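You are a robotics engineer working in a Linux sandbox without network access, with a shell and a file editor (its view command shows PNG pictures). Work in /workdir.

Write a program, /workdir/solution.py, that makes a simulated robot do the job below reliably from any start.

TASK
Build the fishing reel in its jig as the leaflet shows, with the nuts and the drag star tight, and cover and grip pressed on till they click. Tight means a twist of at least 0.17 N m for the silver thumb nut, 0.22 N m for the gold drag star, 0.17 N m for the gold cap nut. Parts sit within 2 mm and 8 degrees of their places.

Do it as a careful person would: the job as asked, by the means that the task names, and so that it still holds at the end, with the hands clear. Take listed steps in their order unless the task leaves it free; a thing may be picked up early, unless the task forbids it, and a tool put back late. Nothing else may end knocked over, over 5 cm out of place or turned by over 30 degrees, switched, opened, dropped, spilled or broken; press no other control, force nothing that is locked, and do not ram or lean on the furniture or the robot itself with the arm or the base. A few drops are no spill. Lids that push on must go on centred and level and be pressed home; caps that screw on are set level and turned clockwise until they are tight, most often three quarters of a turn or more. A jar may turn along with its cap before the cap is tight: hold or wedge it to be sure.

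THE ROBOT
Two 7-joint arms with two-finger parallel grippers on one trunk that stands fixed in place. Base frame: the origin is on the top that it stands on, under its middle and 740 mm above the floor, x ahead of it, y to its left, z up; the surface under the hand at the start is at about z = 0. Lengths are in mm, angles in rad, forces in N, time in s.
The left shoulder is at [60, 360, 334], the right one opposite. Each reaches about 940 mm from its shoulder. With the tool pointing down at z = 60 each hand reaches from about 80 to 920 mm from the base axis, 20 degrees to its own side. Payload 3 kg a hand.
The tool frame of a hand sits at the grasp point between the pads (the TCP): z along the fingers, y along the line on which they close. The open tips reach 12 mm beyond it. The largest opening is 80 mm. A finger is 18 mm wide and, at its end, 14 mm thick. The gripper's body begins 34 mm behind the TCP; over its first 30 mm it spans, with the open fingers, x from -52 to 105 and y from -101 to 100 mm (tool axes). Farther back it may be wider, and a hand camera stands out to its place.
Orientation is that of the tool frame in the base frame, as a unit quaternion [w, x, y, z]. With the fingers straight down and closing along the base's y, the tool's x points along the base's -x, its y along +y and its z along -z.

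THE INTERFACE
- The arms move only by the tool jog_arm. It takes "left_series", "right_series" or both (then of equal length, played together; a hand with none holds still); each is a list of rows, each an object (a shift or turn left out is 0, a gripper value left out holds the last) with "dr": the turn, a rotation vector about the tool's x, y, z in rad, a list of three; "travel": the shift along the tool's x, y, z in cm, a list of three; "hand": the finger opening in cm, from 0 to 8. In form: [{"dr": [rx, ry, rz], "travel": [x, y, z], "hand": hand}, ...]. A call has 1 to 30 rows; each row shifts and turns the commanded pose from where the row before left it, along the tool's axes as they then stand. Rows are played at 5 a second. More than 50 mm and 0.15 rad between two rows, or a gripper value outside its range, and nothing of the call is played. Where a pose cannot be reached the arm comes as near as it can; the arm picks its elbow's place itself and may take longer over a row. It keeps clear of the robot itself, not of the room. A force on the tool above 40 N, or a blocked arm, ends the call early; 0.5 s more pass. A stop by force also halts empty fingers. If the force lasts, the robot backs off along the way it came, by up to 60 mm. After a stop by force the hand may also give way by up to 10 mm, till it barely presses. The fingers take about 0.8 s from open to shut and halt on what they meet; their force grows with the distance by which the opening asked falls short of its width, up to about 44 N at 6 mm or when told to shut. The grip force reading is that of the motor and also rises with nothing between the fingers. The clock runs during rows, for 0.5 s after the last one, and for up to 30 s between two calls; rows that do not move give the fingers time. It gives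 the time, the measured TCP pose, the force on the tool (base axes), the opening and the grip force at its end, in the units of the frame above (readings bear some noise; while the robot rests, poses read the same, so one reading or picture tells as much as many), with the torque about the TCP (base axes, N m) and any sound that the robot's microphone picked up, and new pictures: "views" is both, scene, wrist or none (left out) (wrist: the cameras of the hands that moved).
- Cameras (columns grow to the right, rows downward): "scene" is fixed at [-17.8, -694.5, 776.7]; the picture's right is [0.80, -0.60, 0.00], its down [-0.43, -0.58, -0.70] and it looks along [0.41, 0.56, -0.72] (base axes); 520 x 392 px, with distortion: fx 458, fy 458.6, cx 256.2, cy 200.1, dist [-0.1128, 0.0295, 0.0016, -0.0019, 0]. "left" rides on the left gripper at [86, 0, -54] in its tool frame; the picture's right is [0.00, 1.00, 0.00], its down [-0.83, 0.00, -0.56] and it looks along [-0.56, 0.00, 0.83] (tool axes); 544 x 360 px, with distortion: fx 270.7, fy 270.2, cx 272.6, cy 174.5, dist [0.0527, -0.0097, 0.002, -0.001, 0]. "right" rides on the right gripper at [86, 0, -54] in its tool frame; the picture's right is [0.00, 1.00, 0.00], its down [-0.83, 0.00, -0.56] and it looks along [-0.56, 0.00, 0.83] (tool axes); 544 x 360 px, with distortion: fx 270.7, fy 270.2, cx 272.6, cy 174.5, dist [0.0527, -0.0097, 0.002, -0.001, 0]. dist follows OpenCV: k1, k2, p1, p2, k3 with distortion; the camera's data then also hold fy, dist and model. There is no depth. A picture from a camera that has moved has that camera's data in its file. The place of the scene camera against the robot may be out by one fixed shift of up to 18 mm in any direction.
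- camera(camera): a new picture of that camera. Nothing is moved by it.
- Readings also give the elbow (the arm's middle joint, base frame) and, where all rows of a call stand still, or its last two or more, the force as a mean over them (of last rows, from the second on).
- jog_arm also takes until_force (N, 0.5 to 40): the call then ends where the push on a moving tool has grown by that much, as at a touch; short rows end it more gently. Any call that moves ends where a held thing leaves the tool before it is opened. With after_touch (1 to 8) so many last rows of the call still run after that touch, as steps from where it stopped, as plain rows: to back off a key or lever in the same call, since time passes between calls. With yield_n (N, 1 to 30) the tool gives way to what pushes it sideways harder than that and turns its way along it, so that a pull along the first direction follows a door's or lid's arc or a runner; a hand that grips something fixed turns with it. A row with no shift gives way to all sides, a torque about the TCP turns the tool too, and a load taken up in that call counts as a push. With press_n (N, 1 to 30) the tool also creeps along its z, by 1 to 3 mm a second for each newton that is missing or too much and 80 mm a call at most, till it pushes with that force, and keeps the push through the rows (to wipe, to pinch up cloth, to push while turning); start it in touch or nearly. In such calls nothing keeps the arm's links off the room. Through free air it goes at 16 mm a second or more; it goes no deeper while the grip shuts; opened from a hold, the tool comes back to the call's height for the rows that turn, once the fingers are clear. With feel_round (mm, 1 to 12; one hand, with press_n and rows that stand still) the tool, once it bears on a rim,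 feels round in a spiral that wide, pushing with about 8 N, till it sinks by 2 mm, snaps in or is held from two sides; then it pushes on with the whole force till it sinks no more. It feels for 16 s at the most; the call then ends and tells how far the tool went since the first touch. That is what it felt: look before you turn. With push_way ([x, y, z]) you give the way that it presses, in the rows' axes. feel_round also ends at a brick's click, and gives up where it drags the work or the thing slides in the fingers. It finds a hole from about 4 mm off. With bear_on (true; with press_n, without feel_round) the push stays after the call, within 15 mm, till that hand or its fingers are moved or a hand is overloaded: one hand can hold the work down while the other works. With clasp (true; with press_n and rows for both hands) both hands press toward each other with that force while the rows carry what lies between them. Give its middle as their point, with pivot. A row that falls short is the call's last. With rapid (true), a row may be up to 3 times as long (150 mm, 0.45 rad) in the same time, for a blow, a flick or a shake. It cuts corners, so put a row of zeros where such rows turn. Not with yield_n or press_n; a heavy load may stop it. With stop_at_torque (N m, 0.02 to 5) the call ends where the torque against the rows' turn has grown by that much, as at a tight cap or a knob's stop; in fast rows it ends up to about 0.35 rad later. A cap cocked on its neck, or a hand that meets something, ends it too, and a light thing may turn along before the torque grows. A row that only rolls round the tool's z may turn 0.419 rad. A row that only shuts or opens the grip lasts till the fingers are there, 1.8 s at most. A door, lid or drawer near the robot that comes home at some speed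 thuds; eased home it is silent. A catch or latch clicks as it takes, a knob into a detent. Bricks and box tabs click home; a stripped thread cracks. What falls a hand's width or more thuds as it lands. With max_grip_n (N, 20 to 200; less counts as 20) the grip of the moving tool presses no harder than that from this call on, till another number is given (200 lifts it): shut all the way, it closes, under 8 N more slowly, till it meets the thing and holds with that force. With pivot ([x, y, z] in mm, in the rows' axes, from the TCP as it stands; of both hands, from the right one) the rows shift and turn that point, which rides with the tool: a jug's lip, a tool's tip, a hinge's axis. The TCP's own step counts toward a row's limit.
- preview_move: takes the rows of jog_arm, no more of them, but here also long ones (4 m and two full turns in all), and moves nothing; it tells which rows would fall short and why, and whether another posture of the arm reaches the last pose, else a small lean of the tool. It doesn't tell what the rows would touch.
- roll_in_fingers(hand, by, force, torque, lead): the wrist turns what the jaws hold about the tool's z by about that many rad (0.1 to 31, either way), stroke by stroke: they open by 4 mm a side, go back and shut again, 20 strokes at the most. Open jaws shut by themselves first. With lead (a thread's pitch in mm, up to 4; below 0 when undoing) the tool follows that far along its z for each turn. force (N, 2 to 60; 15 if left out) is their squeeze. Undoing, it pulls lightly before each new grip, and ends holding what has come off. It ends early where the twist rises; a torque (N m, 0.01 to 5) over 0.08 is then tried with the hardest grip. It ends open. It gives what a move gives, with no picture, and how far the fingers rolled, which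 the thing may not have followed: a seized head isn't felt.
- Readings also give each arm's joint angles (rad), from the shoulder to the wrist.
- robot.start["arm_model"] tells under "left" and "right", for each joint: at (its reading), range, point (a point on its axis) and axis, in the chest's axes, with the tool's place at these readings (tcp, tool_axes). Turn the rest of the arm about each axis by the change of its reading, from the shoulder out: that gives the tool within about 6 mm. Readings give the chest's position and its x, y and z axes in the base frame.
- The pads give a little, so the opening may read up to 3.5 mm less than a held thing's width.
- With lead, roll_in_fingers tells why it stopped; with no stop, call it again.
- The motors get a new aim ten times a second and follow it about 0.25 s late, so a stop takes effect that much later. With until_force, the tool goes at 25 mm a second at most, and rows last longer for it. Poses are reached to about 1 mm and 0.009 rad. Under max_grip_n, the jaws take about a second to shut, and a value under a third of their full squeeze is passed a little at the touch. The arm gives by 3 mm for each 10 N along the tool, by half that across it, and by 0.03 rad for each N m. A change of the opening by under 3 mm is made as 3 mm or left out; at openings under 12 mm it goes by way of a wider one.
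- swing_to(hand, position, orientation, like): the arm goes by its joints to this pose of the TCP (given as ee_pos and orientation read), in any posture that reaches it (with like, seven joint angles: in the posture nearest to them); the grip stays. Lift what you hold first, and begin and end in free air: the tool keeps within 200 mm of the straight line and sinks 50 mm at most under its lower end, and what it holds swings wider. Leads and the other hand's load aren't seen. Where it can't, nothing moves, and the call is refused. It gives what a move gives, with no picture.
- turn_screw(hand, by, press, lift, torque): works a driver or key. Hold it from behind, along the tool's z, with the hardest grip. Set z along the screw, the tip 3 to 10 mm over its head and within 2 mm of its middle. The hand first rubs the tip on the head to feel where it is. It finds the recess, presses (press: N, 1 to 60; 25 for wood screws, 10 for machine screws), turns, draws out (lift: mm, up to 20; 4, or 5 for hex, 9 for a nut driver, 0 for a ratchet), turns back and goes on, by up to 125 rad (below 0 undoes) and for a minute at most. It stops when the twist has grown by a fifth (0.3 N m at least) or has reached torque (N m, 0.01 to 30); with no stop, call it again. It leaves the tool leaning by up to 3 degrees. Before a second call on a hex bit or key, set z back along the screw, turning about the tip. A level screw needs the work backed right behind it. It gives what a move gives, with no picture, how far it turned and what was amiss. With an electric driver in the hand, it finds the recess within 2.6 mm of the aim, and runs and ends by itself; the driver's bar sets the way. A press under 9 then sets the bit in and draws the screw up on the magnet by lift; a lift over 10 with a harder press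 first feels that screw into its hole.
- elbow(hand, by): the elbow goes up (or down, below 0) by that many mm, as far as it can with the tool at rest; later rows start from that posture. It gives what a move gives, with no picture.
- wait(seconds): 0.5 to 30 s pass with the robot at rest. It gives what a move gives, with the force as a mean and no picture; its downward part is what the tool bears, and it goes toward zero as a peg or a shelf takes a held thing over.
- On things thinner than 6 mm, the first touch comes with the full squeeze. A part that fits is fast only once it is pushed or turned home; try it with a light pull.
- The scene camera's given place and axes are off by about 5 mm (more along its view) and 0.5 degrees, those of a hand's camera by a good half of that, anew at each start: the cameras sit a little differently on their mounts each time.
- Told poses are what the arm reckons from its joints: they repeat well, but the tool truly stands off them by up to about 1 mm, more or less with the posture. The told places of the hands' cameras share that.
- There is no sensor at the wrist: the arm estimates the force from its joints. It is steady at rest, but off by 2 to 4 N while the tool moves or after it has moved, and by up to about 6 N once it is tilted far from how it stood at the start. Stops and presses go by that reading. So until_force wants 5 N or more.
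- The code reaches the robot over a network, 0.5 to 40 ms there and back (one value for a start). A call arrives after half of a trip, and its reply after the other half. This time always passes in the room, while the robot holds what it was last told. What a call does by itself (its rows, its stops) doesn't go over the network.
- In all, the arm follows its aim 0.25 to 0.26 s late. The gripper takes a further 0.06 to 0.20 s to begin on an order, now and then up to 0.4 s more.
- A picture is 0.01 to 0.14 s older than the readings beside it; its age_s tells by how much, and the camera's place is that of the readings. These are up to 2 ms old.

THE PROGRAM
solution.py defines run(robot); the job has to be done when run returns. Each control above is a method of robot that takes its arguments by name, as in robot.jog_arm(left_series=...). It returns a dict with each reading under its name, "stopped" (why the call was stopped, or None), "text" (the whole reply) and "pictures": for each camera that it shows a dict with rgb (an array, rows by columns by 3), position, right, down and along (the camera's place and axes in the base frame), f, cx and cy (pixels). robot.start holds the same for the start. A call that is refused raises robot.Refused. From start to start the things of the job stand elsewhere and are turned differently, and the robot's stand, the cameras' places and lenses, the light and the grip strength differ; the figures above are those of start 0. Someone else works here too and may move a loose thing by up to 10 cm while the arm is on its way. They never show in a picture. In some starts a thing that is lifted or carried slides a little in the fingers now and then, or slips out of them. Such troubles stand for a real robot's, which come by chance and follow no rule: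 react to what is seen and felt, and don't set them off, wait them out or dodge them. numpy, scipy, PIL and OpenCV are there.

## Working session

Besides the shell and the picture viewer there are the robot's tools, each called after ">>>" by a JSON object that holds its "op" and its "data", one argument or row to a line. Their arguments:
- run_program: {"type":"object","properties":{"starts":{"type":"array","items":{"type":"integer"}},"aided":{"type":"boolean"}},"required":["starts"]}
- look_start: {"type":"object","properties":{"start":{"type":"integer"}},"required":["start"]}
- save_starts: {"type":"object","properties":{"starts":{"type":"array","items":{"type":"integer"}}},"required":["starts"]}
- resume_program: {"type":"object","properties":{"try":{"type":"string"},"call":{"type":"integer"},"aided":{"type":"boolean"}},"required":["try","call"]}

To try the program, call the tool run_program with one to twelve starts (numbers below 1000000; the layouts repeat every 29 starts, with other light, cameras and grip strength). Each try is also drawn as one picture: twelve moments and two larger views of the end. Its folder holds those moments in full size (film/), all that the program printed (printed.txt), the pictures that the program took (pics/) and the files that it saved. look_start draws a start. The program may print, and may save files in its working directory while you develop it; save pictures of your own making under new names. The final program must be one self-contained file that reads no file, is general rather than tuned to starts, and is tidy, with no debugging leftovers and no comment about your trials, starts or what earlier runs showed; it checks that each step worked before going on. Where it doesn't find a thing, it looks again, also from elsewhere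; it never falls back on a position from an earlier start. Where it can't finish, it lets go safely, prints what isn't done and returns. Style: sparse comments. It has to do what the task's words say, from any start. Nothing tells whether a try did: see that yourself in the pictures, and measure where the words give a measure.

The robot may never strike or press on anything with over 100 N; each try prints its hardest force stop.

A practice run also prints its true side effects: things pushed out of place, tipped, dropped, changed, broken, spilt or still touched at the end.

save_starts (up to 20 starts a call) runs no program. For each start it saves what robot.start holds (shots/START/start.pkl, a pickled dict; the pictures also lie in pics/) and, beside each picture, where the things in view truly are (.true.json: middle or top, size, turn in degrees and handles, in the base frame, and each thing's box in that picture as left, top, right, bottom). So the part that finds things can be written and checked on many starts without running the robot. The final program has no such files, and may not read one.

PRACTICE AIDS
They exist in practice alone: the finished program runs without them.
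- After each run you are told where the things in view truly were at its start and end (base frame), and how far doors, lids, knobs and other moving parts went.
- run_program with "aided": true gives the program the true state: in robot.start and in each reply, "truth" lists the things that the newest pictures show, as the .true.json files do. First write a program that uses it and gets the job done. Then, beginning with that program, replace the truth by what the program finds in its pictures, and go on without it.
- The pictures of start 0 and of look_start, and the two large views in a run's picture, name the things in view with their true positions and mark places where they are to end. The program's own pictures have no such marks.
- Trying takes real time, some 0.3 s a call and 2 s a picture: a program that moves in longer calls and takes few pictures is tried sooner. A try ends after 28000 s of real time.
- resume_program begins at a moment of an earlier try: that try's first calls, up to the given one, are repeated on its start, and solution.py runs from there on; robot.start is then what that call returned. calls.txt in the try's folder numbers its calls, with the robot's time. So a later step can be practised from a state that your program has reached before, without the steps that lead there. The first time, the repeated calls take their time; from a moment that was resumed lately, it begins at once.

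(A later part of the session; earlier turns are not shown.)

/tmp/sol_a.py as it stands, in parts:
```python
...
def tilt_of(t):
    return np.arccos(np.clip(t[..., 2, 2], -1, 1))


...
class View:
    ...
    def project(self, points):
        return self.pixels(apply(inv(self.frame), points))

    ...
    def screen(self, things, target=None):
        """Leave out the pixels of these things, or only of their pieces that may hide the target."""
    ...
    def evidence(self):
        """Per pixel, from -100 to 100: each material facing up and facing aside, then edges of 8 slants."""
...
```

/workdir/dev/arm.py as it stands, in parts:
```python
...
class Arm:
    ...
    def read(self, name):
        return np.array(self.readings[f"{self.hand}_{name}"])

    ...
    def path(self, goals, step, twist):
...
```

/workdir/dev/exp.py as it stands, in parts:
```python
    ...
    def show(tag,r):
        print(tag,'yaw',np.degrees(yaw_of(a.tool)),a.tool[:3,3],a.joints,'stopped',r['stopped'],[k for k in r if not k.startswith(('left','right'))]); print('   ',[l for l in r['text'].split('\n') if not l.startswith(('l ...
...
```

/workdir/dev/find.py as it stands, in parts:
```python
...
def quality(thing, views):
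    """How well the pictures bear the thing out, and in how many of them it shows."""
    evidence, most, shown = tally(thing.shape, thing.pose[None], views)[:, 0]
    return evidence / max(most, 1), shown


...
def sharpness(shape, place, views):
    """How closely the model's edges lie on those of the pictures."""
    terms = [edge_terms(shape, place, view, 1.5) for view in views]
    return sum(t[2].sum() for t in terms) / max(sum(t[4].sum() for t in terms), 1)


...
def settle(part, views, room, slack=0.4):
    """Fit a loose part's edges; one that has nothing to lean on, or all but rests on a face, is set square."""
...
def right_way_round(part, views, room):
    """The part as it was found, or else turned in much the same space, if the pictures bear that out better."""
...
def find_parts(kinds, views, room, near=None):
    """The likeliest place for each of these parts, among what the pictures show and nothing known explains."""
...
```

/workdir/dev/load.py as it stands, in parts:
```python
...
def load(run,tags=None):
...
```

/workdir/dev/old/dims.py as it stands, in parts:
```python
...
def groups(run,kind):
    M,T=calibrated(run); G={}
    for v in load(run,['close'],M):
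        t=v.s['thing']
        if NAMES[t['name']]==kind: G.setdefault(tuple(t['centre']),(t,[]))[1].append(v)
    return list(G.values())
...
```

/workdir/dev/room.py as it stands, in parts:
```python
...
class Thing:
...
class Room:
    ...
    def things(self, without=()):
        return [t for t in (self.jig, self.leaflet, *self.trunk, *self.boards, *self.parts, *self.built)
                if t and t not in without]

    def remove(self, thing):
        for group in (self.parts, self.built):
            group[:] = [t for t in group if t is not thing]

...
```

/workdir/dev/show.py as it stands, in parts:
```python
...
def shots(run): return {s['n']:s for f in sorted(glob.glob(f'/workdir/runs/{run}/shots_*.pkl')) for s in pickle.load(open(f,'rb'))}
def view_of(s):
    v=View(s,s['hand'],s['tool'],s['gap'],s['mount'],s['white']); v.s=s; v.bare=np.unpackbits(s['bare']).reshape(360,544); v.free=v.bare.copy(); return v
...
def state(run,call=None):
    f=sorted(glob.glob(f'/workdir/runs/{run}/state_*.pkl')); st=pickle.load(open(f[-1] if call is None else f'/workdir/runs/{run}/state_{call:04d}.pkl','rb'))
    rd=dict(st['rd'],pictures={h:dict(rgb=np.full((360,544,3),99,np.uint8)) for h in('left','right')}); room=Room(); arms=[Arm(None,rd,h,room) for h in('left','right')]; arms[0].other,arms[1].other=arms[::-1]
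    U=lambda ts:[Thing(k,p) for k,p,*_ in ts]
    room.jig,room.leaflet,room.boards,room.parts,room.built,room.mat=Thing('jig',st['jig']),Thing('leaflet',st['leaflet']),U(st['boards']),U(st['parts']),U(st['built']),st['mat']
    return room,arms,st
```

```bash
cd /workdir/runs/035_start58; awk '/== STEP 18/{f=1} f' log.txt | cut -c1-260 | head -150
```

```text
[1619] == STEP 18 grip t 2689.80 real 5639.59 cpu 700.32 MB 517
[1628]   gone grip (345.09 -88.61 15.42) -
[1634]   survey for grip (grip)
[1691]   survey for grip (grip)
[1745]   survey for grip (grip)
[1795]   survey for grip (grip)
[1852]   survey for grip (grip)
[1906]   found grip (345.07 -88.31 16.21) 55.18 267.40 -
[1918]   gone grip (345.07 -88.31 16.21) -
[1925]   survey for grip (grip)
[1982]   survey for grip (grip)
[2036]   survey for grip (grip)
[2086]   survey for grip (grip)
[2143]   survey for grip (grip)
[2197]   found grip (345.10 -89.02 16.16) 54.81 270.90 -
[2209]   gone grip (345.10 -89.02 16.16) -
[2215]   found grip (345.60 -88.22 14.86) 57.42 236.98 -
[2223]   gone grip (345.60 -88.22 14.86) -
[2232]   survey for grip (grip)
[2286]   survey for grip (grip)
[2340]   survey for grip (grip)
[2392] Traceback (most recent call last):
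  File "solution.py", line 2347, in run
    checkpoint(bench); Fitting(STEPS[DEV['step']],bench).complete(); flush(); DEV['step']+=1
                       ~~~~~~~~~~~~~~~~~~~~~~~~~~~~~~~~~~~~~~~~~~^^
  File "solution.py", line 1994, in complete
    raise trouble or Trouble(f"the {self.kind} does not go into its place")
<run_path>.Trouble: the grip does not go into its place

[2394] END 18 6718.50
```

```bash
cd /workdir/runs; for r in 035_start*; do echo "== $r"; grep -E "TROUBLE|SLID|hindrance|FORCE|gone|survey|Traceback|END" $r/log.txt | cut -c1-160 | head -30; done
```

```text
== 035_start32
[39]   survey for None (spool head plate foot crank cover star bush gear cap pillar pillar nut nut pinion steel washer sleeve black washer black washer grip)
[509] TROUBLE the nut seems to have been moved
[516]   gone nut (455.91 -18.80 7.08) <-2.9 83.8 -0.1 y-21.0 t0>
[1339] END 19 4829.18
== 035_start36
[39]   survey for None (spool head plate foot crank cover star bush gear cap pillar pillar nut nut pinion steel washer sleeve black washer black washer grip)
[225] TROUBLE the pillar seems to have been moved
[880] TROUBLE the sleeve cannot be taken hold of
[1384] END 19 5007.18
== 035_start44
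[39]   survey for None (spool head plate foot crank cover star bush gear cap pillar pillar nut nut pinion steel washer sleeve black washer black washer grip)
[132] hindrance head plate (303.12 129.22 46.31) True
[276] !! FORCE 276 left jog_arm stopped in row 11 (left hand): the arm was blocked (forearm on something outside); the commanded pose is now the measure
[276] TROUBLE the left arm did not get through: stopped in row 11 (left hand): the arm was blocked (forearm on something outside); the commanded pose is now the
[278] !! FORCE 278 left jog_arm stopped in row 2 (left hand): the arm was blocked (forearm on something outside); the commanded pose is now the measured
[278] TROUBLE the left arm did not get through: stopped in row 2 (left hand): the arm was blocked (forearm on something outside); the commanded pose is now the 
[305] TROUBLE the foot seems to have been moved
[466] TROUBLE the nut seems to have been moved
[472]   gone nut (494.76 380.41 7.04) <-26.8 -91.4 -0.0 y-78.0 t0>
[1523] END 19 5825.92
== 035_start58
[40]   survey for None (spool head plate foot crank cover star bush gear cap pillar pillar nut nut pinion steel washer sleeve black washer black washer grip)
[95]   survey for None (gear)
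[170] TROUBLE the bush slipped out
[335] TROUBLE the foot slipped out
[396] TROUBLE the pillar slipped out
[416] TROUBLE the pillar seems to have been moved
[427] TROUBLE the pillar seems to have been moved
[513] TROUBLE the head plate slipped out
[992]    SLID
[1208] TROUBLE the cover slipped out
[1628]   gone grip (345.09 -88.61 15.42) -
[1634]   survey for grip (grip)
[1691]   survey for grip (grip)
[1745]   survey for grip (grip)
[1795]   survey for grip (grip)
[1852]   survey for grip (grip)
[1918]   gone grip (345.07 -88.31 16.21) -
[1925]   survey for grip (grip)
[1982]   survey for grip (grip)
[2036]   survey for grip (grip)
[2086]   survey for grip (grip)
[2143]   survey for grip (grip)
[2209]   gone grip (345.10 -89.02 16.16) -
[2223]   gone grip (345.60 -88.22 14.86) -
[2232]   survey for grip (grip)
[2286]   survey for grip (grip)
[2340]   survey for grip (grip)
[2392] Traceback (most recent call last):
[2394] END 18 6718.50
== 035_start63
[39]   survey for None (spool head plate foot crank cover star bush gear cap pillar pillar nut nut pinion steel washer sleeve black washer black washer grip)
[153] TROUBLE the spool slipped out
[177] TROUBLE the spool slipped out
[420] TROUBLE the nut seems to have been moved
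[473]    SLID
[638] TROUBLE the nut seems to have been moved
[648]   gone nut (387.76 332.55 17.05) <-71.8 -11.6 -0.0 y-20.0 t0>
[853] TROUBLE the pinion seems to have been moved
[982] TROUBLE the steel washer slipped out
[1489] END 19 5277.74
== 035_start66
[39]   survey for None (spool head plate foot crank cover star bush gear cap pillar pillar nut nut pinion steel washer sleeve black washer black washer grip)
[299] TROUBLE something is in the way at the foot
[317] TROUBLE something is in the way at the foot
[342] TROUBLE something is in the way at the foot
[504] TROUBLE the head plate does not go in
[567] TROUBLE the nut seems to have been moved
[793] TROUBLE the nut seems to have been moved
[1689] END 19 6131.75
== 035_start74
[43]   survey for None (spool head plate foot crank cover star bush gear cap pillar pillar nut nut pinion steel washer sleeve black washer black washer grip)
[116] TROUBLE the bush slipped out
[150] TROUBLE the bush slipped out
[181] TROUBLE the pinion was moved
[198] hindrance spool (237.20 226.38 53.02) True
[208] TROUBLE the spool slipped out
[233] hindrance spool (226.07 272.67 52.08) True
[268] hindrance pillar (282.91 305.03 42.03) True
[303] hindrance pinion (259.09 193.50 7.04) False
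[308] hindrance head plate (400.14 267.17 47.22) True
[484] TROUBLE the left arm has no free way
[882] TROUBLE the left arm did not get through: out of reach
[907] !! FORCE 907 left jog_arm stopped in row 9 (left hand): the arm was blocked (arm near the robot's body); the commanded pose is now the measured on
[907] TROUBLE the left arm did not get through: stopped in row 9 (left hand): the arm was blocked (arm near the robot's body); the commanded pose is now the mea
[1365]    SLID
[1729] END 19 7356.98
```

```bash
cd /workdir; cat dev/find.py; cat dev/show.py
```

```text
FLAT = np.array([1, 1, 0, 0, 0, 0.01])


def total(shape, places, views):
    return tally(shape, places, views)[0]


def find_fixture(kind, xs, ys, yaws, views, stance=np.eye(4)):
    shape, grid = shape_of(kind), lattice(xs, ys, deg(yaws)).reshape(-1, 3)
    places = pose(grid * [1, 1, 0]) @ spin(grid[:, 2]) @ stance
    place, _ = climb(lambda p: total(shape, p, views), places, np.zeros(3), 10 * FLAT, 14)
    return Thing(kind, refine(shape, place, views, 8 * FLAT, (8, 8, 6, 6, 4, 3, 2, 1.5), 0.7))


def find_mat(views, centre):
    """The corners of the mat: walls stand at its far and left sides."""
    reach, corners = np.arange(0, 900, 3), np.zeros((2, 2))
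    for corner, axis, sign, across in ((1, 0, 1, 450), (1, 1, 1, 150), (0, 1, -1, 150)):
        cells = lattice(sign * reach, np.arange(-across, across, 10), [0])[:, :, 0][..., [axis, 1 - axis, 2]] + centre
        other = sum(view.evidence[view.cells(view.project(cells))][..., 2 * OTHER + 1] * 1.0 * view.shows(cells) for view in views)
        corners[corner, axis] = centre[axis] + sign * reach[np.cumsum(other.sum(1)).argmin()]
    return corners


def quality(thing, views):
    """How well the pictures bear the thing out, and in how many of them it shows."""
    evidence, most, shown = tally(thing.shape, thing.pose[None], views)[:, 0]
    return evidence / max(most, 1), shown


def convincing(part, views):
    faint = part.kind == "black washer" or part.kind == "pillar" and abs(part.pose[2, 2]) > 0.8
    fit, shown = quality(part, views)
    return fit > (0.15 if faint else 0.25 if part.kind == "pinion" else 0.4) and shown > 0.4


def vanished(part, views):
    """Whether the pictures fail to bear the part out and show the bare bench in its place."""
    cells = [(view, view.cells(view.project(apply(part.pose, part.shape.skin)))) for view in views]
    other = np.hstack([view.evidence[at][view.free[at] > 0, 2 * OTHER + 1] for view, at in cells] + [0])
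    return quality(part, views)[0] < 0.1 and other.mean() < (60 if part.shape.radius > 15 else 0)


def sharpness(shape, place, views):
    """How closely the model's edges lie on those of the pictures."""
    terms = [edge_terms(shape, place, view, 1.5) for view in views]
    return sum(t[2].sum() for t in terms) / max(sum(t[4].sum() for t in terms), 1)


def likeness(kind, place, views):
    return sharpness(shape_of(kind), place, views) + 0.5 * quality(Thing(kind, place), views)[0]


def turned_to_holes(place, views, centre, angles):
    """The head plate turned about a point of its own, so that its holes lie on those in the pictures."""
    rings = np.vstack([np.c_[circle(r, *at), np.full(20, 10)] for at in LONG_RODS + SHORT_RODS for r in (1.3, 4.4)])
    places, worth = place @ pose([*centre, 0]) @ spin(deg(angles)) @ inv(pose([*centre, 0])), np.zeros(len(angles))
    for view in views:
        cells = view.cells(view.project(from_tools(places, rings).reshape(-1, 4, 2, 20, 3)))
        step = np.linalg.norm(np.median(np.diff(view.tone[cells], axis=2)[:, :, 0], 2), axis=2) * view.free[cells].all((2, 3))
        worth += (step / (step + 0.5)).sum(1)
    return places[worth.argmax()] if worth.max() > np.median(worth) + 1 else place


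def calibrate(jig, views):
    """Fit the jig and the place of one hand's camera to each other."""
    mount, fits = views[0].mount, []

    def for_mounts(mounts):
        return sum(match(jig.shape, view.frame @ inv(view.told @ mounts) @ place, view)[0] for view in views)

    for quarter in range(4):
        place, mount[:] = jig.pose @ spin(quarter * np.pi / 2), np.eye(4)
        for size in (1, 0.5):
            place = climb(lambda p: total(jig.shape, p, views), place[None], np.zeros(3), 3 * size * FLAT, 6)[0]
            mount[:] = climb(for_mounts, mount[None].copy(), np.zeros(3), size * np.array([2, 2, 3, 0.004, 0.004, 0.004]), 6)[0]
        place = refine(jig.shape, place, views, 3 * FLAT, (4, 3, 3, 2, 2, 1.5, 1.5, 1.5), 0.3, (3, 3, 5, 0.01, 0.01, 0.01))
        fits.append((sharpness(jig.shape, place, views), place, mount.copy()))
    fit, jig.pose, mount[:] = max(fits, key=lambda f: f[0])
    return fit


def guesses(shape, usual, views, room, count):
    """Random resting places that put a point of the body on a pixel of its material."""
    downs = shape.rests[RANDOM.integers(len(shape.rests), size=count)]
    downs[:count // 2] = usual
    stood = unit(np.cross(downs, -Z) + 1e-6 * X) * np.arccos(-downs[:, 2:])
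    leans = RANDOM.normal(size=(count, 3)) * [0.25, 0.25, 0] * RANDOM.integers(2, size=(count, 1))
    rots = turn(leans) @ turn(RANDOM.uniform(0, 7, (count, 1)) * Z) @ turn(stood)
    picks = RANDOM.integers(len(shape.skin), size=(count, 24))
    picks = picks[np.arange(count), np.minimum(shape.skin_normal[picks] @ rots[:, 2, :, None], 0.6).argmax(1)[:, 0]]
    spots, lowest = (rots @ shape.skin[picks, :, None])[..., 0], (rots[:, 2] @ shape.corners.T).min(1)
    places = []
    for material in np.unique(shape.skin_material):
        found = [np.argwhere((view.evidence[..., 2 * material] > 20) & (view.free > 0)) for view in views]
        owner, pixels = np.repeat(np.arange(len(views)), [len(f) for f in found]), np.vstack(found)[:, ::-1]
        ours = np.flatnonzero(shape.skin_material[picks] == material)
        drawn = RANDOM.integers(max(len(pixels), 1), size=len(ours))
        for k in np.unique(owner[drawn] if len(pixels) else []):
            which, eye, rays = ours[owner[drawn] == k], views[k].eye, views[k].rays(pixels[drawn[owner[drawn] == k]])
            height = points = spots[which, 2] - lowest[which]
            for _ in range(2):
                points = eye + rays * ((height - eye[2]) / np.minimum(rays[:, 2], -0.1))[:, None]
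                height = spots[which, 2] - lowest[which] + room.floor(points) + RANDOM.exponential(2, len(which))
            places.append(pose(points - spots[which], rots[which])[room.on_bench(points)])
    return np.vstack(places + [np.zeros((0, 4, 4))])


def merit(kind, places, views, room):
    """The pictures' evidence for each place, less a share where the body would float, sink or lean."""
    shape = shape_of(kind)
    corners = from_tools(places, shape.corners[::max(1, len(shape.corners) // 30)])
    gap = (corners[..., 2] - room.floor(corners, -3)).min(1)
    lean = np.arccos(np.clip((-places[:, 2, :3] @ np.vstack([shape.rests, -Z]).T).max(1), -1, 1))
    doubt = 0.03 * np.maximum(-gap - 1, 0) + 0.01 * np.maximum(gap - 1, 0) + lean * shape.high[2] / 250
    doubt += 0.02 * np.minimum(tilt_of(places), 1.5) + ~room.on_bench(corners).all(1)
    evidence, most, shown = tally(shape, places, views)
    return (evidence - doubt * most) / (shown + 0.7)


def laid(part, downs):
    """The part turned about its middle onto the nearest of these faces, and that face."""
    down = max(downs, key=lambda d: -part.pose[2, :3] @ d)
    return Thing(part.kind, pose(part.middle, align(part.pose[:3, :3] @ down, -Z)) @ pose(-part.middle) @ part.pose), down


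def settle(part, views, room, slack=0.4):
    """Fit a loose part's edges; one that has nothing to lean on, or all but rests on a face, is set square."""
    shape = part.shape
    part.pose = refine(shape, part.pose, views, (2, 2, 2, 0.15, 0.15, 0.15), slack=slack)
    square, down = laid(part, np.vstack([shape.rests, -Z]))
    floor = room.plain_floor(square, part)
    lean = np.arccos(np.clip(-part.pose[2, :3] @ down, -1, 1))
    if not 0.01 < abs(down[2]) < 0.999 and lean < (0.05 if floor is None else 0.3):
        if floor is not None:
            square.pose[2, 3] += floor - apply(square.pose, shape.corners)[:, 2].min()
        part.pose = refine(shape, square.pose, views, (1, 1, 1 if floor is None else 0.2, 0, 0, 0.1), (3, 2, 1.5, 1.5), slack)
    if part.kind == "head plate":
        part.pose = turned_to_holes(part.pose, views, (0, 0), np.arange(-180, 180))
    part.score = merit(part.kind, part.pose[None], views, room)[0] * (0.3 + sharpness(shape, part.pose, views))
    return part


def likelier(one, other, views):
    """Of two fits, the better one, going mostly by the edges that they do not share."""
    sums = np.zeros((2, 2))
    for view in views:
        terms = [edge_terms(part.shape, part.pose, view, 1.5) for part in (one, other)]
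        for row, (points, _, weights, _, spans), (rival, *_) in zip(sums, terms, terms[::-1]):
            own = cKDTree(view.project(rival)).query(view.project(points))[0] > 2.5
            row += weights[own].sum(), spans[own].sum()
    marks = [one.score, other.score] * (0.25 + sums[:, 0] / (sums[:, 1] + 10))
    return (one, other)[marks.argmax()]


def right_way_round(part, views, room):
    """The part as it was found, or else turned in much the same space, if the pictures bear that out better."""
    if part.kind in (*REVERSIBLE, "spool", "head plate"):
        return part
    centre, spread = part.shape.middle, np.repeat([2, 0.25], 3)
    turns = turn(np.pi * np.eye(3)) if part.kind in SPINS else np.array([align(Z, way) for way in OUTLOOKS[::14]])
    places = [climb(lambda p: merit(part.kind, p, views, room), place[None], centre, spread, 8)[0]
              for place in part.pose @ pose(centre, turns) @ pose(-centre)]
    best, *rivals = sorted([part] + [settle(Thing(part.kind, place), views, room) for place in places], key=lambda t: -t.score)
    for rival in rivals:
        if rival.score > 0.7 * best.score and (part.kind in SPINS or tilt_of(inv(best.pose) @ rival.pose) > 1):
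            best = likelier(best, rival, views)
    return best


def seated(kind, views, room, near):
    """Parts that stand on their pegs on the boards: there is no doubt what they are."""
    found = []
    for seat in room.seats(kind):
        part = Thing(kind, pose(seat))
        if near is None or np.linalg.norm(part.middle - near) < 30:
            part.pose = climb(lambda p: total(part.shape, p, views), part.pose[None], np.zeros(3), 1.5 * FLAT, 5)[0]
            if quality(part, views)[0] > 0.1:
                found.append(settle(part, views, room))
                part.score += 1000
    return found


def candidates(kind, views, room, number, near):
    shape, found = shape_of(kind), seated(kind, views, room, near)
    places = guesses(shape, usual_down(kind), views, room, 4000)
    middles = from_tools(places, shape.middle[None])[:, 0]
    scores = merit(kind, places, views, room)
    if near is not None:
        scores[np.linalg.norm(middles - near, axis=1) > 15 + shape.radius / 2] = -np.inf
    for void in room.voids if near is None else ():
        scores[np.linalg.norm(middles - void, axis=1) < 20] = -np.inf
    for _ in range(number):
        if not (scores > 0).any():
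            break
        close = np.linalg.norm(middles - middles[scores.argmax()], axis=1) < max(16, 0.7 * shape.radius)
        own = [view for view in views if view.frames(middles[scores.argmax()], shape.radius)]
        spread, fits = np.repeat([2 + shape.radius / 12, 0.25], 3), []
        for group in (close & (tilt_of(places) < 0.8), close & (tilt_of(places) >= 0.8)):
            if group.any():
                fits.append(climb(lambda p: merit(kind, p, own, room), places[group], shape.middle, spread, 12))
        found += [settle(Thing(kind, place), own, room) for place, score in fits if score > 0.7 * max(f[1] for f in fits)]
        scores[close] = -np.inf
    return [part for part in found if not any(part.lies_in(t) for t in (room.leaflet, *room.trunk, *room.parts))
            and convincing(part, views)]


def find_parts(kinds, views, room, near=None):
    """The likeliest place for each of these parts, among what the pictures show and nothing known explains."""
    for view in views:
        view.screen(room.things())
        outside = np.ones_like(view.free)
        view.cover(outside, lattice(*(room.mat + [[0, 10], [-12, -12]]).T, [0]).reshape(-1, 3), 0)
        view.free[outside > 0] = 0
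    found = [thing for kind in set(kinds) for thing in candidates(kind, views, room, 2 if kind in LARGE else 6, near)]
    found, sites = sorted(found, key=lambda t: -t.score), []
    table = np.zeros((len(kinds), len(found) + len(kinds)))
    picks = {}
    for thing in found:
        site = next((i for i, other in enumerate(sites) if thing.lies_in(other) or other.lies_in(thing)), len(sites))
        sites += [thing] * (site == len(sites))
        for row in np.flatnonzero(np.array(kinds) == thing.kind):
            if thing.score > table[row, site]:
                table[row, site], picks[row, site] = thing.score, thing
    return [picks[pair] for pair in zip(*linear_sum_assignment(-table)) if pair in picks]
# usage: show.py run n1 n2 ... [crop]  -> /tmp/m.png ; without numbers lists the shots
exec(open('/workdir/dev/load.py').read())
np.set_printoptions(suppress=True,legacy='1.25',precision=1,linewidth=200)
def shots(run): return {s['n']:s for f in sorted(glob.glob(f'/workdir/runs/{run}/shots_*.pkl')) for s in pickle.load(open(f,'rb'))}
def view_of(s):
    v=View(s,s['hand'],s['tool'],s['gap'],s['mount'],s['white']); v.s=s; v.bare=np.unpackbits(s['bare']).reshape(360,544); v.free=v.bare.copy(); return v
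if __name__=='__main__' and sys.argv[0].endswith('show.py'):
    S=shots(sys.argv[1]); a=sys.argv[2:]; crop='crop' in a; raw='raw' in a; ns=[int(x) for x in a if x.isdigit()]
    if not ns:
        for n,s in S.items():
            if s['notes'] or 'all' in a: print(n,s['hand'],s['tool'][:3,3],[(t,[k for k,_ in th]) for t,th in s['notes']])
    ims=[]
    for n in ns:
        s=S[n]; v=view_of(s); T=[Thing(k,p) for _,th in s['notes'] for k,p in th]
        if crop and T:
            c=v.project(T[0].middle); r=int(np.clip(1.3*T[0].shape.radius*270/np.linalg.norm(T[0].middle-v.eye),35,130)); sc=max(2,round(240/r))
            im=draw(v,[] if raw else T,sc=sc); x,y=np.clip(c,r,v.size-r).astype(int); im=cv2.resize(im[(y-r)*sc:(y+r)*sc,(x-r)*sc:(x+r)*sc],(480,480),interpolation=cv2.INTER_AREA)
        else: im=draw(v,[] if raw else T)
        im=np.ascontiguousarray(im); cv2.putText(im,f"{n} {' '.join(t for t,_ in s['notes'])}",(4,16),0,0.5,(255,255,0),1); ims.append(im)
    if ims:
        h=max(i.shape[0] for i in ims); w=max(i.shape[1] for i in ims); ims=[np.pad(i,((0,h-i.shape[0]),(0,w-i.shape[1]),(0,0))) for i in ims]; c=min(3,len(ims)) if len(ims)!=4 else 2
        ims+=[0*ims[0]]*(-len(ims)%c); cv2.imwrite('/tmp/m.png',np.vstack([np.hstack(ims[i:i+c]) for i in range(0,len(ims),c)])[...,::-1])
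def state(run,call=None):
    f=sorted(glob.glob(f'/workdir/runs/{run}/state_*.pkl')); st=pickle.load(open(f[-1] if call is None else f'/workdir/runs/{run}/state_{call:04d}.pkl','rb'))
    rd=dict(st['rd'],pictures={h:dict(rgb=np.full((360,544,3),99,np.uint8)) for h in('left','right')}); room=Room(); arms=[Arm(None,rd,h,room) for h in('left','right')]; arms[0].other,arms[1].other=arms[::-1]
    U=lambda ts:[Thing(k,p) for k,p,*_ in ts]
    room.jig,room.leaflet,room.boards,room.parts,room.built,room.mat=Thing('jig',st['jig']),Thing('leaflet',st['leaflet']),U(st['boards']),U(st['parts']),U(st['built']),st['mat']
    return room,arms,st
```

```bash
cd /workdir; python3 dev/show.py 035_start58 | grep -i gone | head -20; grep -n "grip" runs/035_start58/log.txt | head -5 | cut -c1-200
```

```text
328 left [366.2 -89.4 103.9] [('gone', ['grip'])]
329 left [ 354.4 -103.9  104.7] [('gone', ['grip'])]
330 left [ 334.4 -107.   104. ] [('gone', ['grip'])]
447 left [363.7 -98.8 105.4] [('gone', ['grip'])]
448 left [ 345.3 -106.5  105.5] [('gone', ['grip'])]
449 left [ 334.2 -106.7  104.7] [('gone', ['grip'])]
566 left [ 363.6 -100.   104.8] [('gone', ['grip'])]
567 left [ 344.7 -107.4  105.7] [('gone', ['grip'])]
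568 left [ 334.3 -107.1  104.6] [('gone', ['grip'])]
572 left [ 356.1 -106.3  103.3] [('gone', ['grip'])]
573 left [ 345.5 -106.4  104.8] [('gone', ['grip'])]
574 left [388.1 -88.7  96.4] [('gone', ['grip'])]
1:[40]   survey for None (spool head plate foot crank cover star bush gear cap pillar pillar nut nut pinion steel washer sleeve black washer black washer grip)
19:[95]   found grip (345.09 -88.61 15.42) 55.76 258.38 -
451:[1619] == STEP 18 grip t 2689.80 real 5639.59 cpu 700.32 MB 517
452:[1628]   gone grip (345.09 -88.61 15.42) -
453:[1634]   survey for grip (grip)
```

```bash
cd /workdir; python3 dev/show.py 035_start58 328 329 330 574
```

```text
(no output)
```

View /tmp/m.png

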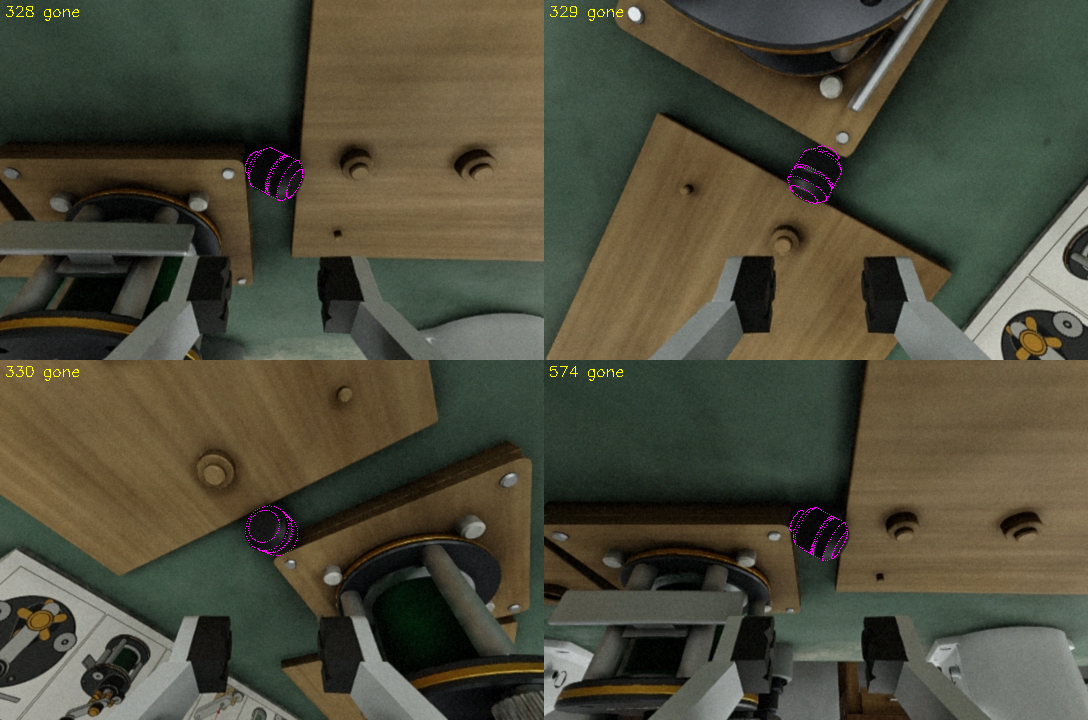

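```bash
cd /workdir; cat dev/load.py | head -20; cat dev/match.py dev/view.py
```

```text
# dev: build Views from recorded shots
import pickle,sys,time,glob,os,json
for f in 'geo shape parts steps view hand kin room arm match find scout plan'.split(): exec(open(f'/workdir/dev/{f}.py').read())
sys.path.insert(0,'/workdir/dev'); from mos import mosaic
NAMES={'brass spool bush':'bush','green braid spool':'spool','reel foot':'foot','frame pillar':'pillar','reel head plate':'head plate','steel pinion':'pinion','brass main gear':'gear','black drag washer':'black washer','steel drag washer':'steel washer','flanged drag sleeve':'sleeve','crank arm':'crank','silver thumb nut':'nut','black gear cover':'cover','gold drag star':'star','gold cap nut':'cap','black crank grip':'grip'}
RUNS=['010_start8','010_start14']+[f'011_start{k}' for k in (0,4,5,8,9,11,12,16,17,18)]
def load(run,tags=None):
    k=int(run.split('start')[1]); S=pickle.load(open(f'/workdir/runs/{run}/shots.pkl','rb')); st=pickle.load(open(f'/workdir/shots/{k}/start.pkl','rb'))
    ch={h:Chain(st['arm_model'][h],np.array(st['chest position']),st['chest axes']) for h in('left','right')}
    M={h:np.eye(4) for h in ch}; V=[]
    for n,s in enumerate(S):
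        if tags and s['tag'] not in tags: continue
        h=s['cam']; v=View(s,h,s['tools'][h],s['gaps'][h],M[h],white_of(st['pictures'][h])); v.s=s; v.tag=s['tag']; v.n=n
        for c in finger_clouds(v.gap): v.cover(v.bare,apply(v.tool,c),4)
        for g in ch:
            _,b,r=link_balls(ch[g],ch[g].solve(s['tools'][g],swivel=0.)[0])
            for p,q in list(zip(b[0],r))[:15]: v.cover(v.bare,p+q*OUTLOOKS[::5],4)
        V.append(v)
    return V,M
def draw(v,things,im=None,sc=1,col=(255,0,255)):
RANDOM = np.random.default_rng(1)


def match(shape, places, view):
    """For each place: the evidence that the picture gives, the most it could give, and how much is in free view."""
    local, n = (inv(view.frame) @ places).astype(np.float32), shape.detail
    rot, shift = local[:, :3, :3], local[:, None, :3, 3]
    eyes = -(shift @ rot)[:, 0] - shape.middle
    outlooks, which = np.unique((eyes @ OUTLOOKS.T).argmax(1), return_inverse=True)
    rows = np.array([shape.sketch(o) for o in outlooks])[which]
    points = rows[..., :3] @ rot.mT + shift
    tip, way = points[:, n:], rows[:, n:, 3:6] @ rot.mT
    way = way[..., :2] * tip[..., 2:] - tip[..., :2] * way[..., 2:]
    slant = np.round(np.arctan2(way[..., 0], -way[..., 1]) * (8 / np.pi)).astype(int) % 8
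    aside = (rows[:, :n, 3:6] @ places[:, 2, :3, None].astype(np.float32))[..., 0] < 0.55
    layer = np.hstack([2 * rows[:, :n, 6].astype(int) + aside, 12 + slant])
    row, column = view.cells(view.pixels(points))
    weight = rows[..., 7] * view.free[row, column]
    best = np.where(layer == 2 * SILVER + 1, 0.3, 1)
    return (weight * view.evidence[row, column, layer]).sum(1) / 100, (weight * best).sum(1), weight.sum(1) / rows[..., 7].sum(1)


def tally(shape, places, views):
    total, middles = np.zeros((3, len(places))), from_tools(places, shape.middle[None])[:, 0]
    for view in views:
        near, batch = np.flatnonzero(view.frames(middles, shape.radius)), 50000 // shape.detail
        for i in range(0, len(near), batch):
            total[:, near[i:i + batch]] += match(shape, places[near[i:i + batch]], view)
    return total


def gain(shape, places, views):
    evidence, _, shown = tally(shape, places, views)
    return evidence / (shown + 0.7)


def jolted(places, centre, spread, count):
    """Random neighbours of each place, turned about its own centre."""
    places = np.repeat(places, count, 0)
    noise = RANDOM.normal(size=(len(places), 6)) * spread * RANDOM.uniform(0.2, 1.3, (len(places), 1))
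    centres = places[:, :3, :3] @ centre + places[:, :3, 3]
    places[:, :3, :3] = turn(noise[:, 3:]) @ places[:, :3, :3]
    places[:, :3, 3] = centres + noise[:, :3] - places[:, :3, :3] @ centre
    return places


def climb(score, places, centre, spread, rounds=9, keep=8):
    """The best place that a narrowing random search finds near the given ones, and its score."""
    scores = score(places)
    for scale in np.geomspace(1, 0.12, rounds):
        best = np.argsort(-scores)[:keep]
        fresh = jolted(places[best], centre, scale * np.array(spread), 100 // len(best))
        places, scores = np.vstack([places[best], fresh]), np.r_[scores[best], score(fresh)]
    return places[scores.argmax()], scores.max()


def edge_terms(shape, place, view, reach):
    """The model's edge points in view, their offsets to the picture's edges, weights, and pixels per mm of shift."""
    index = shape.seen_edges(apply(inv(place), view.eye))[0]
    index = index[view.shows(apply(place, shape.point[index]))]
    points = apply(place, shape.point[index])
    if not len(index):
        return points, np.zeros(0), np.zeros(0), points, np.zeros(0)
    pixels = view.project(points)
    slopes = np.stack([view.project(points + 0.01 * axis) - pixels for axis in (X, Y, Z)], 1) / 0.01
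    along = (shape.tangent[index] @ place[:3, :3].T)[:, None] @ slopes
    normals = unit(along[:, 0])[:, ::-1] * [1, -1]
    offsets, strength = view.edge_offsets(pixels, normals, reach)
    span = np.minimum(shape.length[index] * np.linalg.norm(along[:, 0], axis=1) / 2, 1)
    weights = span * strength / (strength + 0.12) / (1 + (offsets / (0.25 * reach + 0.1)) ** 2)
    return points, offsets, weights, (slopes @ normals[..., None])[..., 0], span


def refine(shape, place, views, spread, reaches=(4, 3, 2, 1.5, 1.5), slack=0.3, mount_spread=None, axes=None):
    """Fit the model's edges to the pictures; each picture may be off by the slack, and the camera's mount may move."""
    slack, spread = np.broadcast_to(slack, len(views)), np.array(spread, float)
    free = np.r_[spread, np.zeros(6) if mount_spread is None else mount_spread, np.repeat(slack, 3)]
    stiffness, moved = 1 / np.maximum(free, 1e-6) ** 2, np.zeros(len(free))
    for reach in reaches:
        normal, pull = np.diag(stiffness), -stiffness * moved
        frame = pose(apply(place, shape.middle)) if axes is None else axes
        for k, view in enumerate(views):
            own = slice(12 + 3 * k, 15 + 3 * k)
            points, offsets, weights, slope, _ = edge_terms(shape, shifted(place, moved[own]), view, reach)
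            jac = np.zeros((len(points), len(free)))
            jac[:, own] = slope
            jac[:, :3], jac[:, 3:6] = (v @ frame[:3, :3] for v in (slope, np.cross(points - frame[:3, 3], slope)))
            jac[:, 6:9], jac[:, 9:12] = (-v @ view.frame[:3, :3] for v in (slope, np.cross(points - view.eye, slope)))
            normal += jac.T @ (jac * weights[:, None])
            pull += jac.T @ (weights * offsets)
        step = np.linalg.solve(normal, pull)
        moved += step
        place = frame @ pose(step[:3], turn(step[3:6])) @ inv(frame) @ place
        if mount_spread is not None:
            views[0].mount[:] = views[0].mount @ pose(step[6:9], turn(step[9:12]))
    return place
def sample(image, pixels, how=cv2.INTER_LINEAR):
    return cv2.remap(image, pixels.astype(np.float32), None, how, borderMode=cv2.BORDER_REPLICATE)


def blur(image, sigma):
    return cv2.GaussianBlur(image.astype(np.float32), (0, 0), sigma)


def above(value, level, width):
    return np.clip((value - level) / (2 * width) + 0.5, 0, 1)


def white_of(picture):
    """The camera's colour cast, read from the open grey fingers in the picture's corners."""
    corners = np.log(blur(picture["rgb"], 1.5) + 6)[-25:, np.r_[:60, -60:0]].reshape(-1, 3)
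    grey = corners[corners.mean(1) >= np.median(corners.mean(1))].mean(0)
    return np.exp(np.clip(grey - grey.mean(), -0.12, 0.12)).astype(np.float32)


class View:
    """One picture of a hand camera."""

    def __init__(self, picture, hand, tool, gap, mount, white):
        self.hand, self.tool, self.gap, self.mount = hand, tool, gap, mount
        self.rgb, self.white = picture["rgb"], white
        self.size = np.array(self.rgb.shape[1::-1])
        self.focal = np.array([picture["f"], picture.get("fy", picture["f"])])
        self.centre = np.array([picture["cx"], picture["cy"]])
        self.dist = np.array(picture.get("dist", np.zeros(5)), float)
        axes = Rotation.from_matrix(np.c_[picture["right"], picture["down"], picture["along"]]).as_matrix()
        self.told = pose(picture["position"], axes)
        self.tone = np.log(blur(self.rgb, 0.6) / white + 14) @ np.float32([[0.33, 1.3, 0.6], [0.34, -1.3, 0.6], [0.33, 0, -1.2]])
        self.bare = np.pad(np.ones(self.size[::-1] - 4, np.uint8), 2)
        self.free = self.bare

    @property
    def frame(self):
        return self.told @ self.mount

    @property
    def eye(self):
        return self.frame[:3, 3]

    def project(self, points):
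        return self.pixels(apply(inv(self.frame), points))

    def pixels(self, p):
        depth = np.maximum(p[..., 2], 1e-3)
        x, y = np.clip(p[..., 0] / depth, -1.5, 1.5), np.clip(p[..., 1] / depth, -1.5, 1.5)
        k1, k2, p1, p2, k3 = self.dist.tolist()
        r = x * x + y * y
        radial = 1 + r * (k1 + r * (k2 + r * k3))
        bent = [x * radial + 2 * p1 * x * y + p2 * (r + 2 * x * x), y * radial + 2 * p2 * x * y + p1 * (r + 2 * y * y)]
        return np.stack(bent, -1) * self.focal.astype(p.dtype) + self.centre.astype(p.dtype)

    def rays(self, pixels):
        plain = (np.reshape(pixels, (-1, 1, 2)).astype(float) - self.centre) / self.focal
        plain = cv2.undistortPoints(plain, np.eye(3), self.dist)[:, 0]
        return unit(np.c_[plain, np.ones(len(plain))]) @ self.frame[:3, :3].T

    def cells(self, pixels):
        """Row and column of each pixel; those outside the picture get its rim, which is never free."""
        index = np.clip(pixels + 0.5, 0, self.size - 1).astype(np.int32)
        return index[..., 1], index[..., 0]

    def frames(self, points, radius=0.0):
        """Whether balls round these points reach into the picture."""
        p = apply(inv(self.frame), points)
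        return (np.abs(p[..., :2]) < p[..., 2:] * self.size / self.focal / 2 + radius).all(-1) & (p[..., 2] > 0)

    def shows(self, points):
        return (self.free[self.cells(self.project(points))] > 0) & self.frames(points)

    def cover(self, mask, points, margin):
        """Blank the outline of a convex cloud of points."""
        p = apply(inv(self.frame), points)
        if not self.frames(points).all():
            ends = p[::max(1, len(p) // 8)]
            p = np.vstack([p, np.linspace(ends[:, None], ends[None], 25).reshape(-1, 3)])
        p = p[p[:, 2] > 5]
        if len(p):
            outline = cv2.convexHull(np.round(self.pixels(p)).astype(np.int32))
            cv2.fillConvexPoly(mask, outline, 0)
            if margin:
                cv2.polylines(mask, [outline], True, 0, 2 * margin)

    def screen(self, things, target=None):
        """Leave out the pixels of these things, or only of their pieces that may hide the target."""
        self.free = self.bare.copy()
        limit, level = (np.linalg.norm(target.middle - self.eye), target.points[:, 2].min() + 2) if target else (np.inf, -np.inf)
        for thing in things:
            if thing.kind.endswith("board") or not self.frames(thing.middle, 1.5 * thing.shape.radius):
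                continue
            for cloud in thing.shape.clouds[thing.shape.slab:]:
                cloud = apply(thing.pose, cloud)
                if np.linalg.norm(cloud.mean(0) - self.eye) < limit and cloud[:, 2].max() > level:
                    self.cover(self.free, cloud, round(1.5 + thing.shape.cell))

    @cached_property
    def evidence(self):
        """Per pixel, from -100 to 100: each material facing up and facing aside, then edges of 8 slants."""
        light = np.log(blur(self.rgb, 0.6) / self.white + 8)
        red, blue, light = light[..., 0] - light[..., 1], light[..., 2] - light[..., 1], light.mean(2)
        mat = above(-red, 0.08, 0.03) * above(red, -0.45, 0.1) * above(blue, -0.3, 0.05)
        wood = above(red, 0.1, 0.03) * above(-blue, 0.2, 0.04) * above(blue, -0.6, 0.05)
        ground = (mat + wood)[::4, ::4] + 1e-3
        level = blur(ground * (light - 0.33 * wood)[::4, ::4], 10) / blur(ground, 10)
        light = light - cv2.resize(level, self.size)
        grey = above(-np.hypot(red + 0.01, np.minimum(blue, np.maximum(blue - 0.08, 0))), -0.085, 0.035)
        bright, dark = above(light, 0.6, 0.15), above(-light, 0.75, 0.25)
        gold = above(red, -0.03, 0.05) * np.maximum(above(-blue, 0.6, 0.06), above(-blue, 0.17, 0.05) * above(light, 0.72, 0.08))
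        braid = above(-red, 0.45, 0.1)
        silver = np.maximum(grey * above(light, 0.2, 0.15), bright * (1 - gold) * above(blue, -0.17, 0.04))
        black = np.maximum(grey * above(-light, -0.7, 0.15), 0.8 * dark * (1 - gold) * (1 - braid))
        plain = (mat + wood) * above(light - 0.33 * wood, -0.3, 0.15)
        maps = [2 * gold - 1, np.maximum(2 * gold - 1, 0.6 * dark - 0.6),
                2 * silver - 1, np.maximum(grey, silver) * 0.8 - 0.2 * plain - np.maximum(gold, braid),
                2 * black - 1, 2 * black - 1, 2 * braid - 1, np.maximum(2 * braid - 1, dark - 1),
                wood - mat, np.maximum(wood - mat, dark - 1), 1 - 2 * mat, 1 - 2 * (mat + wood)]
        across, down = (cv2.Sobel(self.tone, -1, i, 1 - i, scale=0.125) for i in (1, 0))
        xx, xy, yy = ((a * b).sum(2) for a, b in ((across, across), (across, down), (down, down)))
        for angle in np.arange(8) * np.pi / 8:
            c, s = np.float32([np.cos(angle), np.sin(angle)])
            steep = np.sqrt(np.maximum(c * c * xx + 2 * c * s * xy + s * s * yy, 0))
            steep = np.maximum(steep - 1.2 * np.sqrt(np.maximum(xx + yy - steep ** 2, 0)) - 0.015, 0)
            maps.append(1.6 * blur(steep / (steep + 0.08), 0.6) - 0.35)
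        return np.dstack([(100 * np.clip(layer, -1, 1)).astype(np.int8) for layer in maps])

    def edge_offsets(self, pixels, normals, reach):
        """Distance along each normal to the likeliest edge, and how strong that edge is."""
        steps = np.arange(-reach - 1, reach + 1.1, 0.5)
        across = normals[:, ::-1] * [1, -1]
        line = pixels[:, None] + steps[:, None] * normals[:, None]
        profile = sum(sample(self.tone, line + s * across[:, None], cv2.INTER_CUBIC) for s in (-1, 0, 1)) / 3
        slope = np.linalg.norm(profile[:, 2:] - profile[:, :-2], axis=2)
        left, mid, right = slope[:, :-2], slope[:, 1:-1], slope[:, 2:]
        steps = steps[2:-2]
        merit = np.where((mid >= left) & (mid >= right), mid / (mid + 0.15), 0) * np.exp(-0.7 * (steps / reach) ** 2)
        pick = np.arange(len(pixels)), merit.argmax(1)
        shift = 0.25 * (right[pick] - left[pick]) / np.maximum(2 * mid[pick] - left[pick] - right[pick], 1e-6)
        return steps[pick[1]] + np.clip(shift, -0.25, 0.25), mid[pick] * (merit[pick] > 0)
```

```bash
cat > /tmp/t91.py <<'E'
import sys; sys.argv=['x']
exec(open('/workdir/dev/show.py').read())
np.set_printoptions(precision=2)
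S=shots('035_start58'); room,arms,st=state('035_start58',1619)
part=[p for p in room.parts if p.kind=='grip'][0]; room.remove(part)
for ns in ((328,329,330),(447,448,449),(572,573,574)):
    views=[view_of(S[n]) for n in ns]
    F=find_parts(['grip'],views,room,part.middle)
    print(ns,len(F),quality(part,views),sharpness(part.shape,part.pose,views))
    for f in F:
        for v in views: v.screen(room.things([f]),f)
        f=right_way_round(settle(f,views,room),views,room); print(f.middle,np.degrees(tilt_of(f.pose)),quality(f,views),sharpness(f.shape,f.pose,views),[sharpness(f.shape,f.pose,[v]) for v in views])
print([t for t in S[328]['truth'] if 'grip' in t['name']])
E
cd /tmp; python3 t91.py
```

```text
(328, 329, 330) 0 (0.3263921635963339, 3.0) 0.22362099646361286
(447, 448, 449) 0 (0.31979072420777116, 3.0) 0.22013831070027917
(572, 573, 574) 0 (0.3297216343553671, 3.0) 0.23912442496539135
[]
```

```bash
cat > /tmp/t92.py <<'E'
import sys; sys.argv=['x']
exec(open('/workdir/dev/show.py').read())
np.set_printoptions(precision=2)
from collections import defaultdict
D=defaultdict(list)
for run in sorted(os.path.basename(r) for r in glob.glob('/workdir/runs/03[245]_*')):
    for f in sorted(glob.glob(f'/workdir/runs/{run}/shots_*.pkl')):
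        S=pickle.load(open(f,'rb')); groups=defaultdict(list)
        for s in S:
            for t,th in s['notes']:
                if t=='inspect': groups[(th[0][0],th[0][1].tobytes())].append((s,th[0][1]))
        if not groups: continue
        step=int(os.path.basename(f)[6:8])
        sts=sorted(glob.glob(f'/workdir/runs/{run}/state_*.pkl')); room,arms,st=state(run,int(sts[step][-8:-4]))
        for (k,_),L in groups.items():
            T=Thing(k,L[0][1]); views=[view_of(s) for s,_ in L]
            oth=[t for t in room.things() if not(t.kind==k and t in room.parts)]
            for v in views: v.screen(oth,T)
            D[k].append((quality(T,views)[0],sharpness(T.shape,T.pose,views),run[9:],round(np.degrees(tilt_of(T.pose)))))
for k,L in D.items():
    L.sort(); print(k,len(L),' '.join(f'{q:.2f}/{s:.2f}({r},t{t})' for q,s,r,t in L[:6]),'median',np.median([l[0] for l in L]).round(2))
E
cd /tmp; time python3 t92.py
```

```text
bush 61 0.43/0.41(32,t0) 0.59/0.31(66,t90) 0.62/0.28(66,t90) 0.66/0.39(74,t60) 0.66/0.36(74,t60) 0.67/0.39(74,t61) median 0.79
spool 24 0.74/0.25(32,t9) 0.74/0.36(74,t90) 0.76/0.24(32,t9) 0.77/0.33(63,t0) 0.77/0.34(41,t9) 0.77/0.33(63,t0) median 0.79
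foot 36 0.63/0.30(74,t90) 0.66/0.36(74,t90) 0.67/0.33(72,t90) 0.68/0.36(47,t90) 0.70/0.36(63,t90) 0.71/0.41(44,t90) median 0.73
pillar 41 0.30/0.24(33,t0) 0.30/0.30(33,t0) 0.32/0.34(74,t0) 0.32/0.32(47,t0) 0.32/0.21(58,t0) 0.33/0.29(66,t0) median 0.41
head plate 21 0.52/0.38(66,t0) 0.63/0.34(72,t0) 0.65/0.30(47,t0) 0.66/0.31(66,t0) 0.71/0.30(63,t0) 0.71/0.30(47,t9) median 0.78
nut 65 0.58/0.35(63,t55) 0.63/0.40(42,t92) 0.63/0.38(63,t52) 0.68/0.30(33,t3) 0.68/0.37(58,t0) 0.70/0.38(58,t20) median 0.78
pinion 21 0.32/0.27(42,t0) 0.37/0.27(42,t0) 0.41/0.29(72,t0) 0.44/0.28(58,t0) 0.44/0.30(35,t0) 0.44/0.25(47,t0) median 0.46
gear 19 0.58/0.32(41,t0) 0.68/0.36(42,t0) 0.69/0.24(35,t0) 0.71/0.21(46,t0) 0.71/0.37(74,t0) 0.72/0.35(58,t0) median 0.74
black washer 36 0.42/0.38(47,t0) 0.43/0.32(33,t0) 0.49/0.34(30,t0) 0.52/0.43(47,t0) 0.54/0.37(46,t0) 0.55/0.47(58,t0) median 0.65
steel washer 20 0.54/0.35(63,t35) 0.65/0.44(35,t35) 0.74/0.35(30,t0) 0.75/0.31(33,t0) 0.76/0.32(47,t0) 0.76/0.47(36,t0) median 0.81
sleeve 23 0.65/0.35(33,t0) 0.65/0.36(33,t0) 0.66/0.37(66,t0) 0.67/0.33(58,t0) 0.68/0.41(46,t0) 0.70/0.33(35,t0) median 0.73
cover 24 0.62/0.42(72,t0) 0.64/0.42(44,t0) 0.65/0.39(47,t0) 0.67/0.39(32,t0) 0.67/0.51(44,t0) 0.67/0.38(32,t0) median 0.71
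star 22 0.69/0.34(42,t0) 0.72/0.35(58,t0) 0.73/0.31(32,t0) 0.73/0.31(32,t0) 0.74/0.32(35,t0) 0.74/0.23(30,t0) median 0.76
crank 25 0.66/0.36(47,t11) 0.78/0.47(42,t0) 0.78/0.31(35,t10) 0.80/0.39(66,t0) 0.80/0.33(32,t0) 0.80/0.35(33,t0) median 0.82
cap 25 0.61/0.38(30,t0) 0.69/0.31(46,t97) 0.72/0.29(72,t17) 0.72/0.40(58,t0) 0.73/0.40(35,t0) 0.76/0.32(47,t0) median 0.8
grip 28 0.38/0.19(42,t85) 0.39/0.20(42,t53) 0.40/0.19(42,t96) 0.41/0.17(41,t61) 0.43/0.25(42,t86) 0.44/0.26(47,t180) median 0.55
real	2m19.795s
user	2m13.800s
sys	0m3.399s
```

```bash
cat > /tmp/t93.py <<'E'
import sys; sys.argv=['x']
exec(open('/workdir/dev/show.py').read())
S=shots('035_start58'); ims=[]
for n in (328,329,330):
    v=view_of(S[n]); T=Thing(*S[n]['notes'][0][1][0]); x,y=v.project(T.middle).astype(int); r=50
    sl=np.s_[y-r:y+r,x-r:x+r]
    a=np.clip(v.rgb[sl].astype(float)*3,0,255).astype(np.uint8)
    e=lambda k:np.dstack([((v.evidence[sl][...,k].astype(int)+100)*1.27).astype(np.uint8)]*3)
    ed=np.dstack([((v.evidence[sl][...,12:].max(2).astype(int)+100)*1.27).astype(np.uint8)]*3)
    ims.append(cv2.resize(np.hstack([a,e(4),e(3),ed]),None,fx=3,fy=3,interpolation=cv2.INTER_NEAREST))
    print(v.white, v.rgb[y-3:y+3,x-3:x+3].mean((0,1)))
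cv2.imwrite('/tmp/m.png',np.vstack(ims)[...,::-1])
E
cd /tmp; python3 t93.py; grep -n "grip" -A3 /workdir/dev/parts.py
```

```text
[1. 1. 1.] [8.6 8.8 8.4]
[1. 1. 1.] [30.1 31.2 30.8]
[1. 1. 1.] [24.9 26.6 26.1]
43:    "grip": [lathe(BLACK, (7.5, 0), (7.5, 5), (11, 5), (13.4, 8), (13.4, 19.6), (12, 19.6), (12, 21.5), (13.4, 21.5),
44-                   (13.4, 28), (9.4, 32)), rod(None, 3.1, 0, 24)],
45-    "jig": [prism(WOOD, hull(*(circle(6, x, y) for x in (-66.5, 66.5) for y in (-66.5, 66.5))), 0, 18),
46-            *TAIL_PLATE, *(rod(SILVER, 6.1, 18, 24.3, polar(59, a)) for a in (45, 135, 225, 315))],
--
64:         "black washer", "black washer", "grip"]
65-
66-
67-@cache
```

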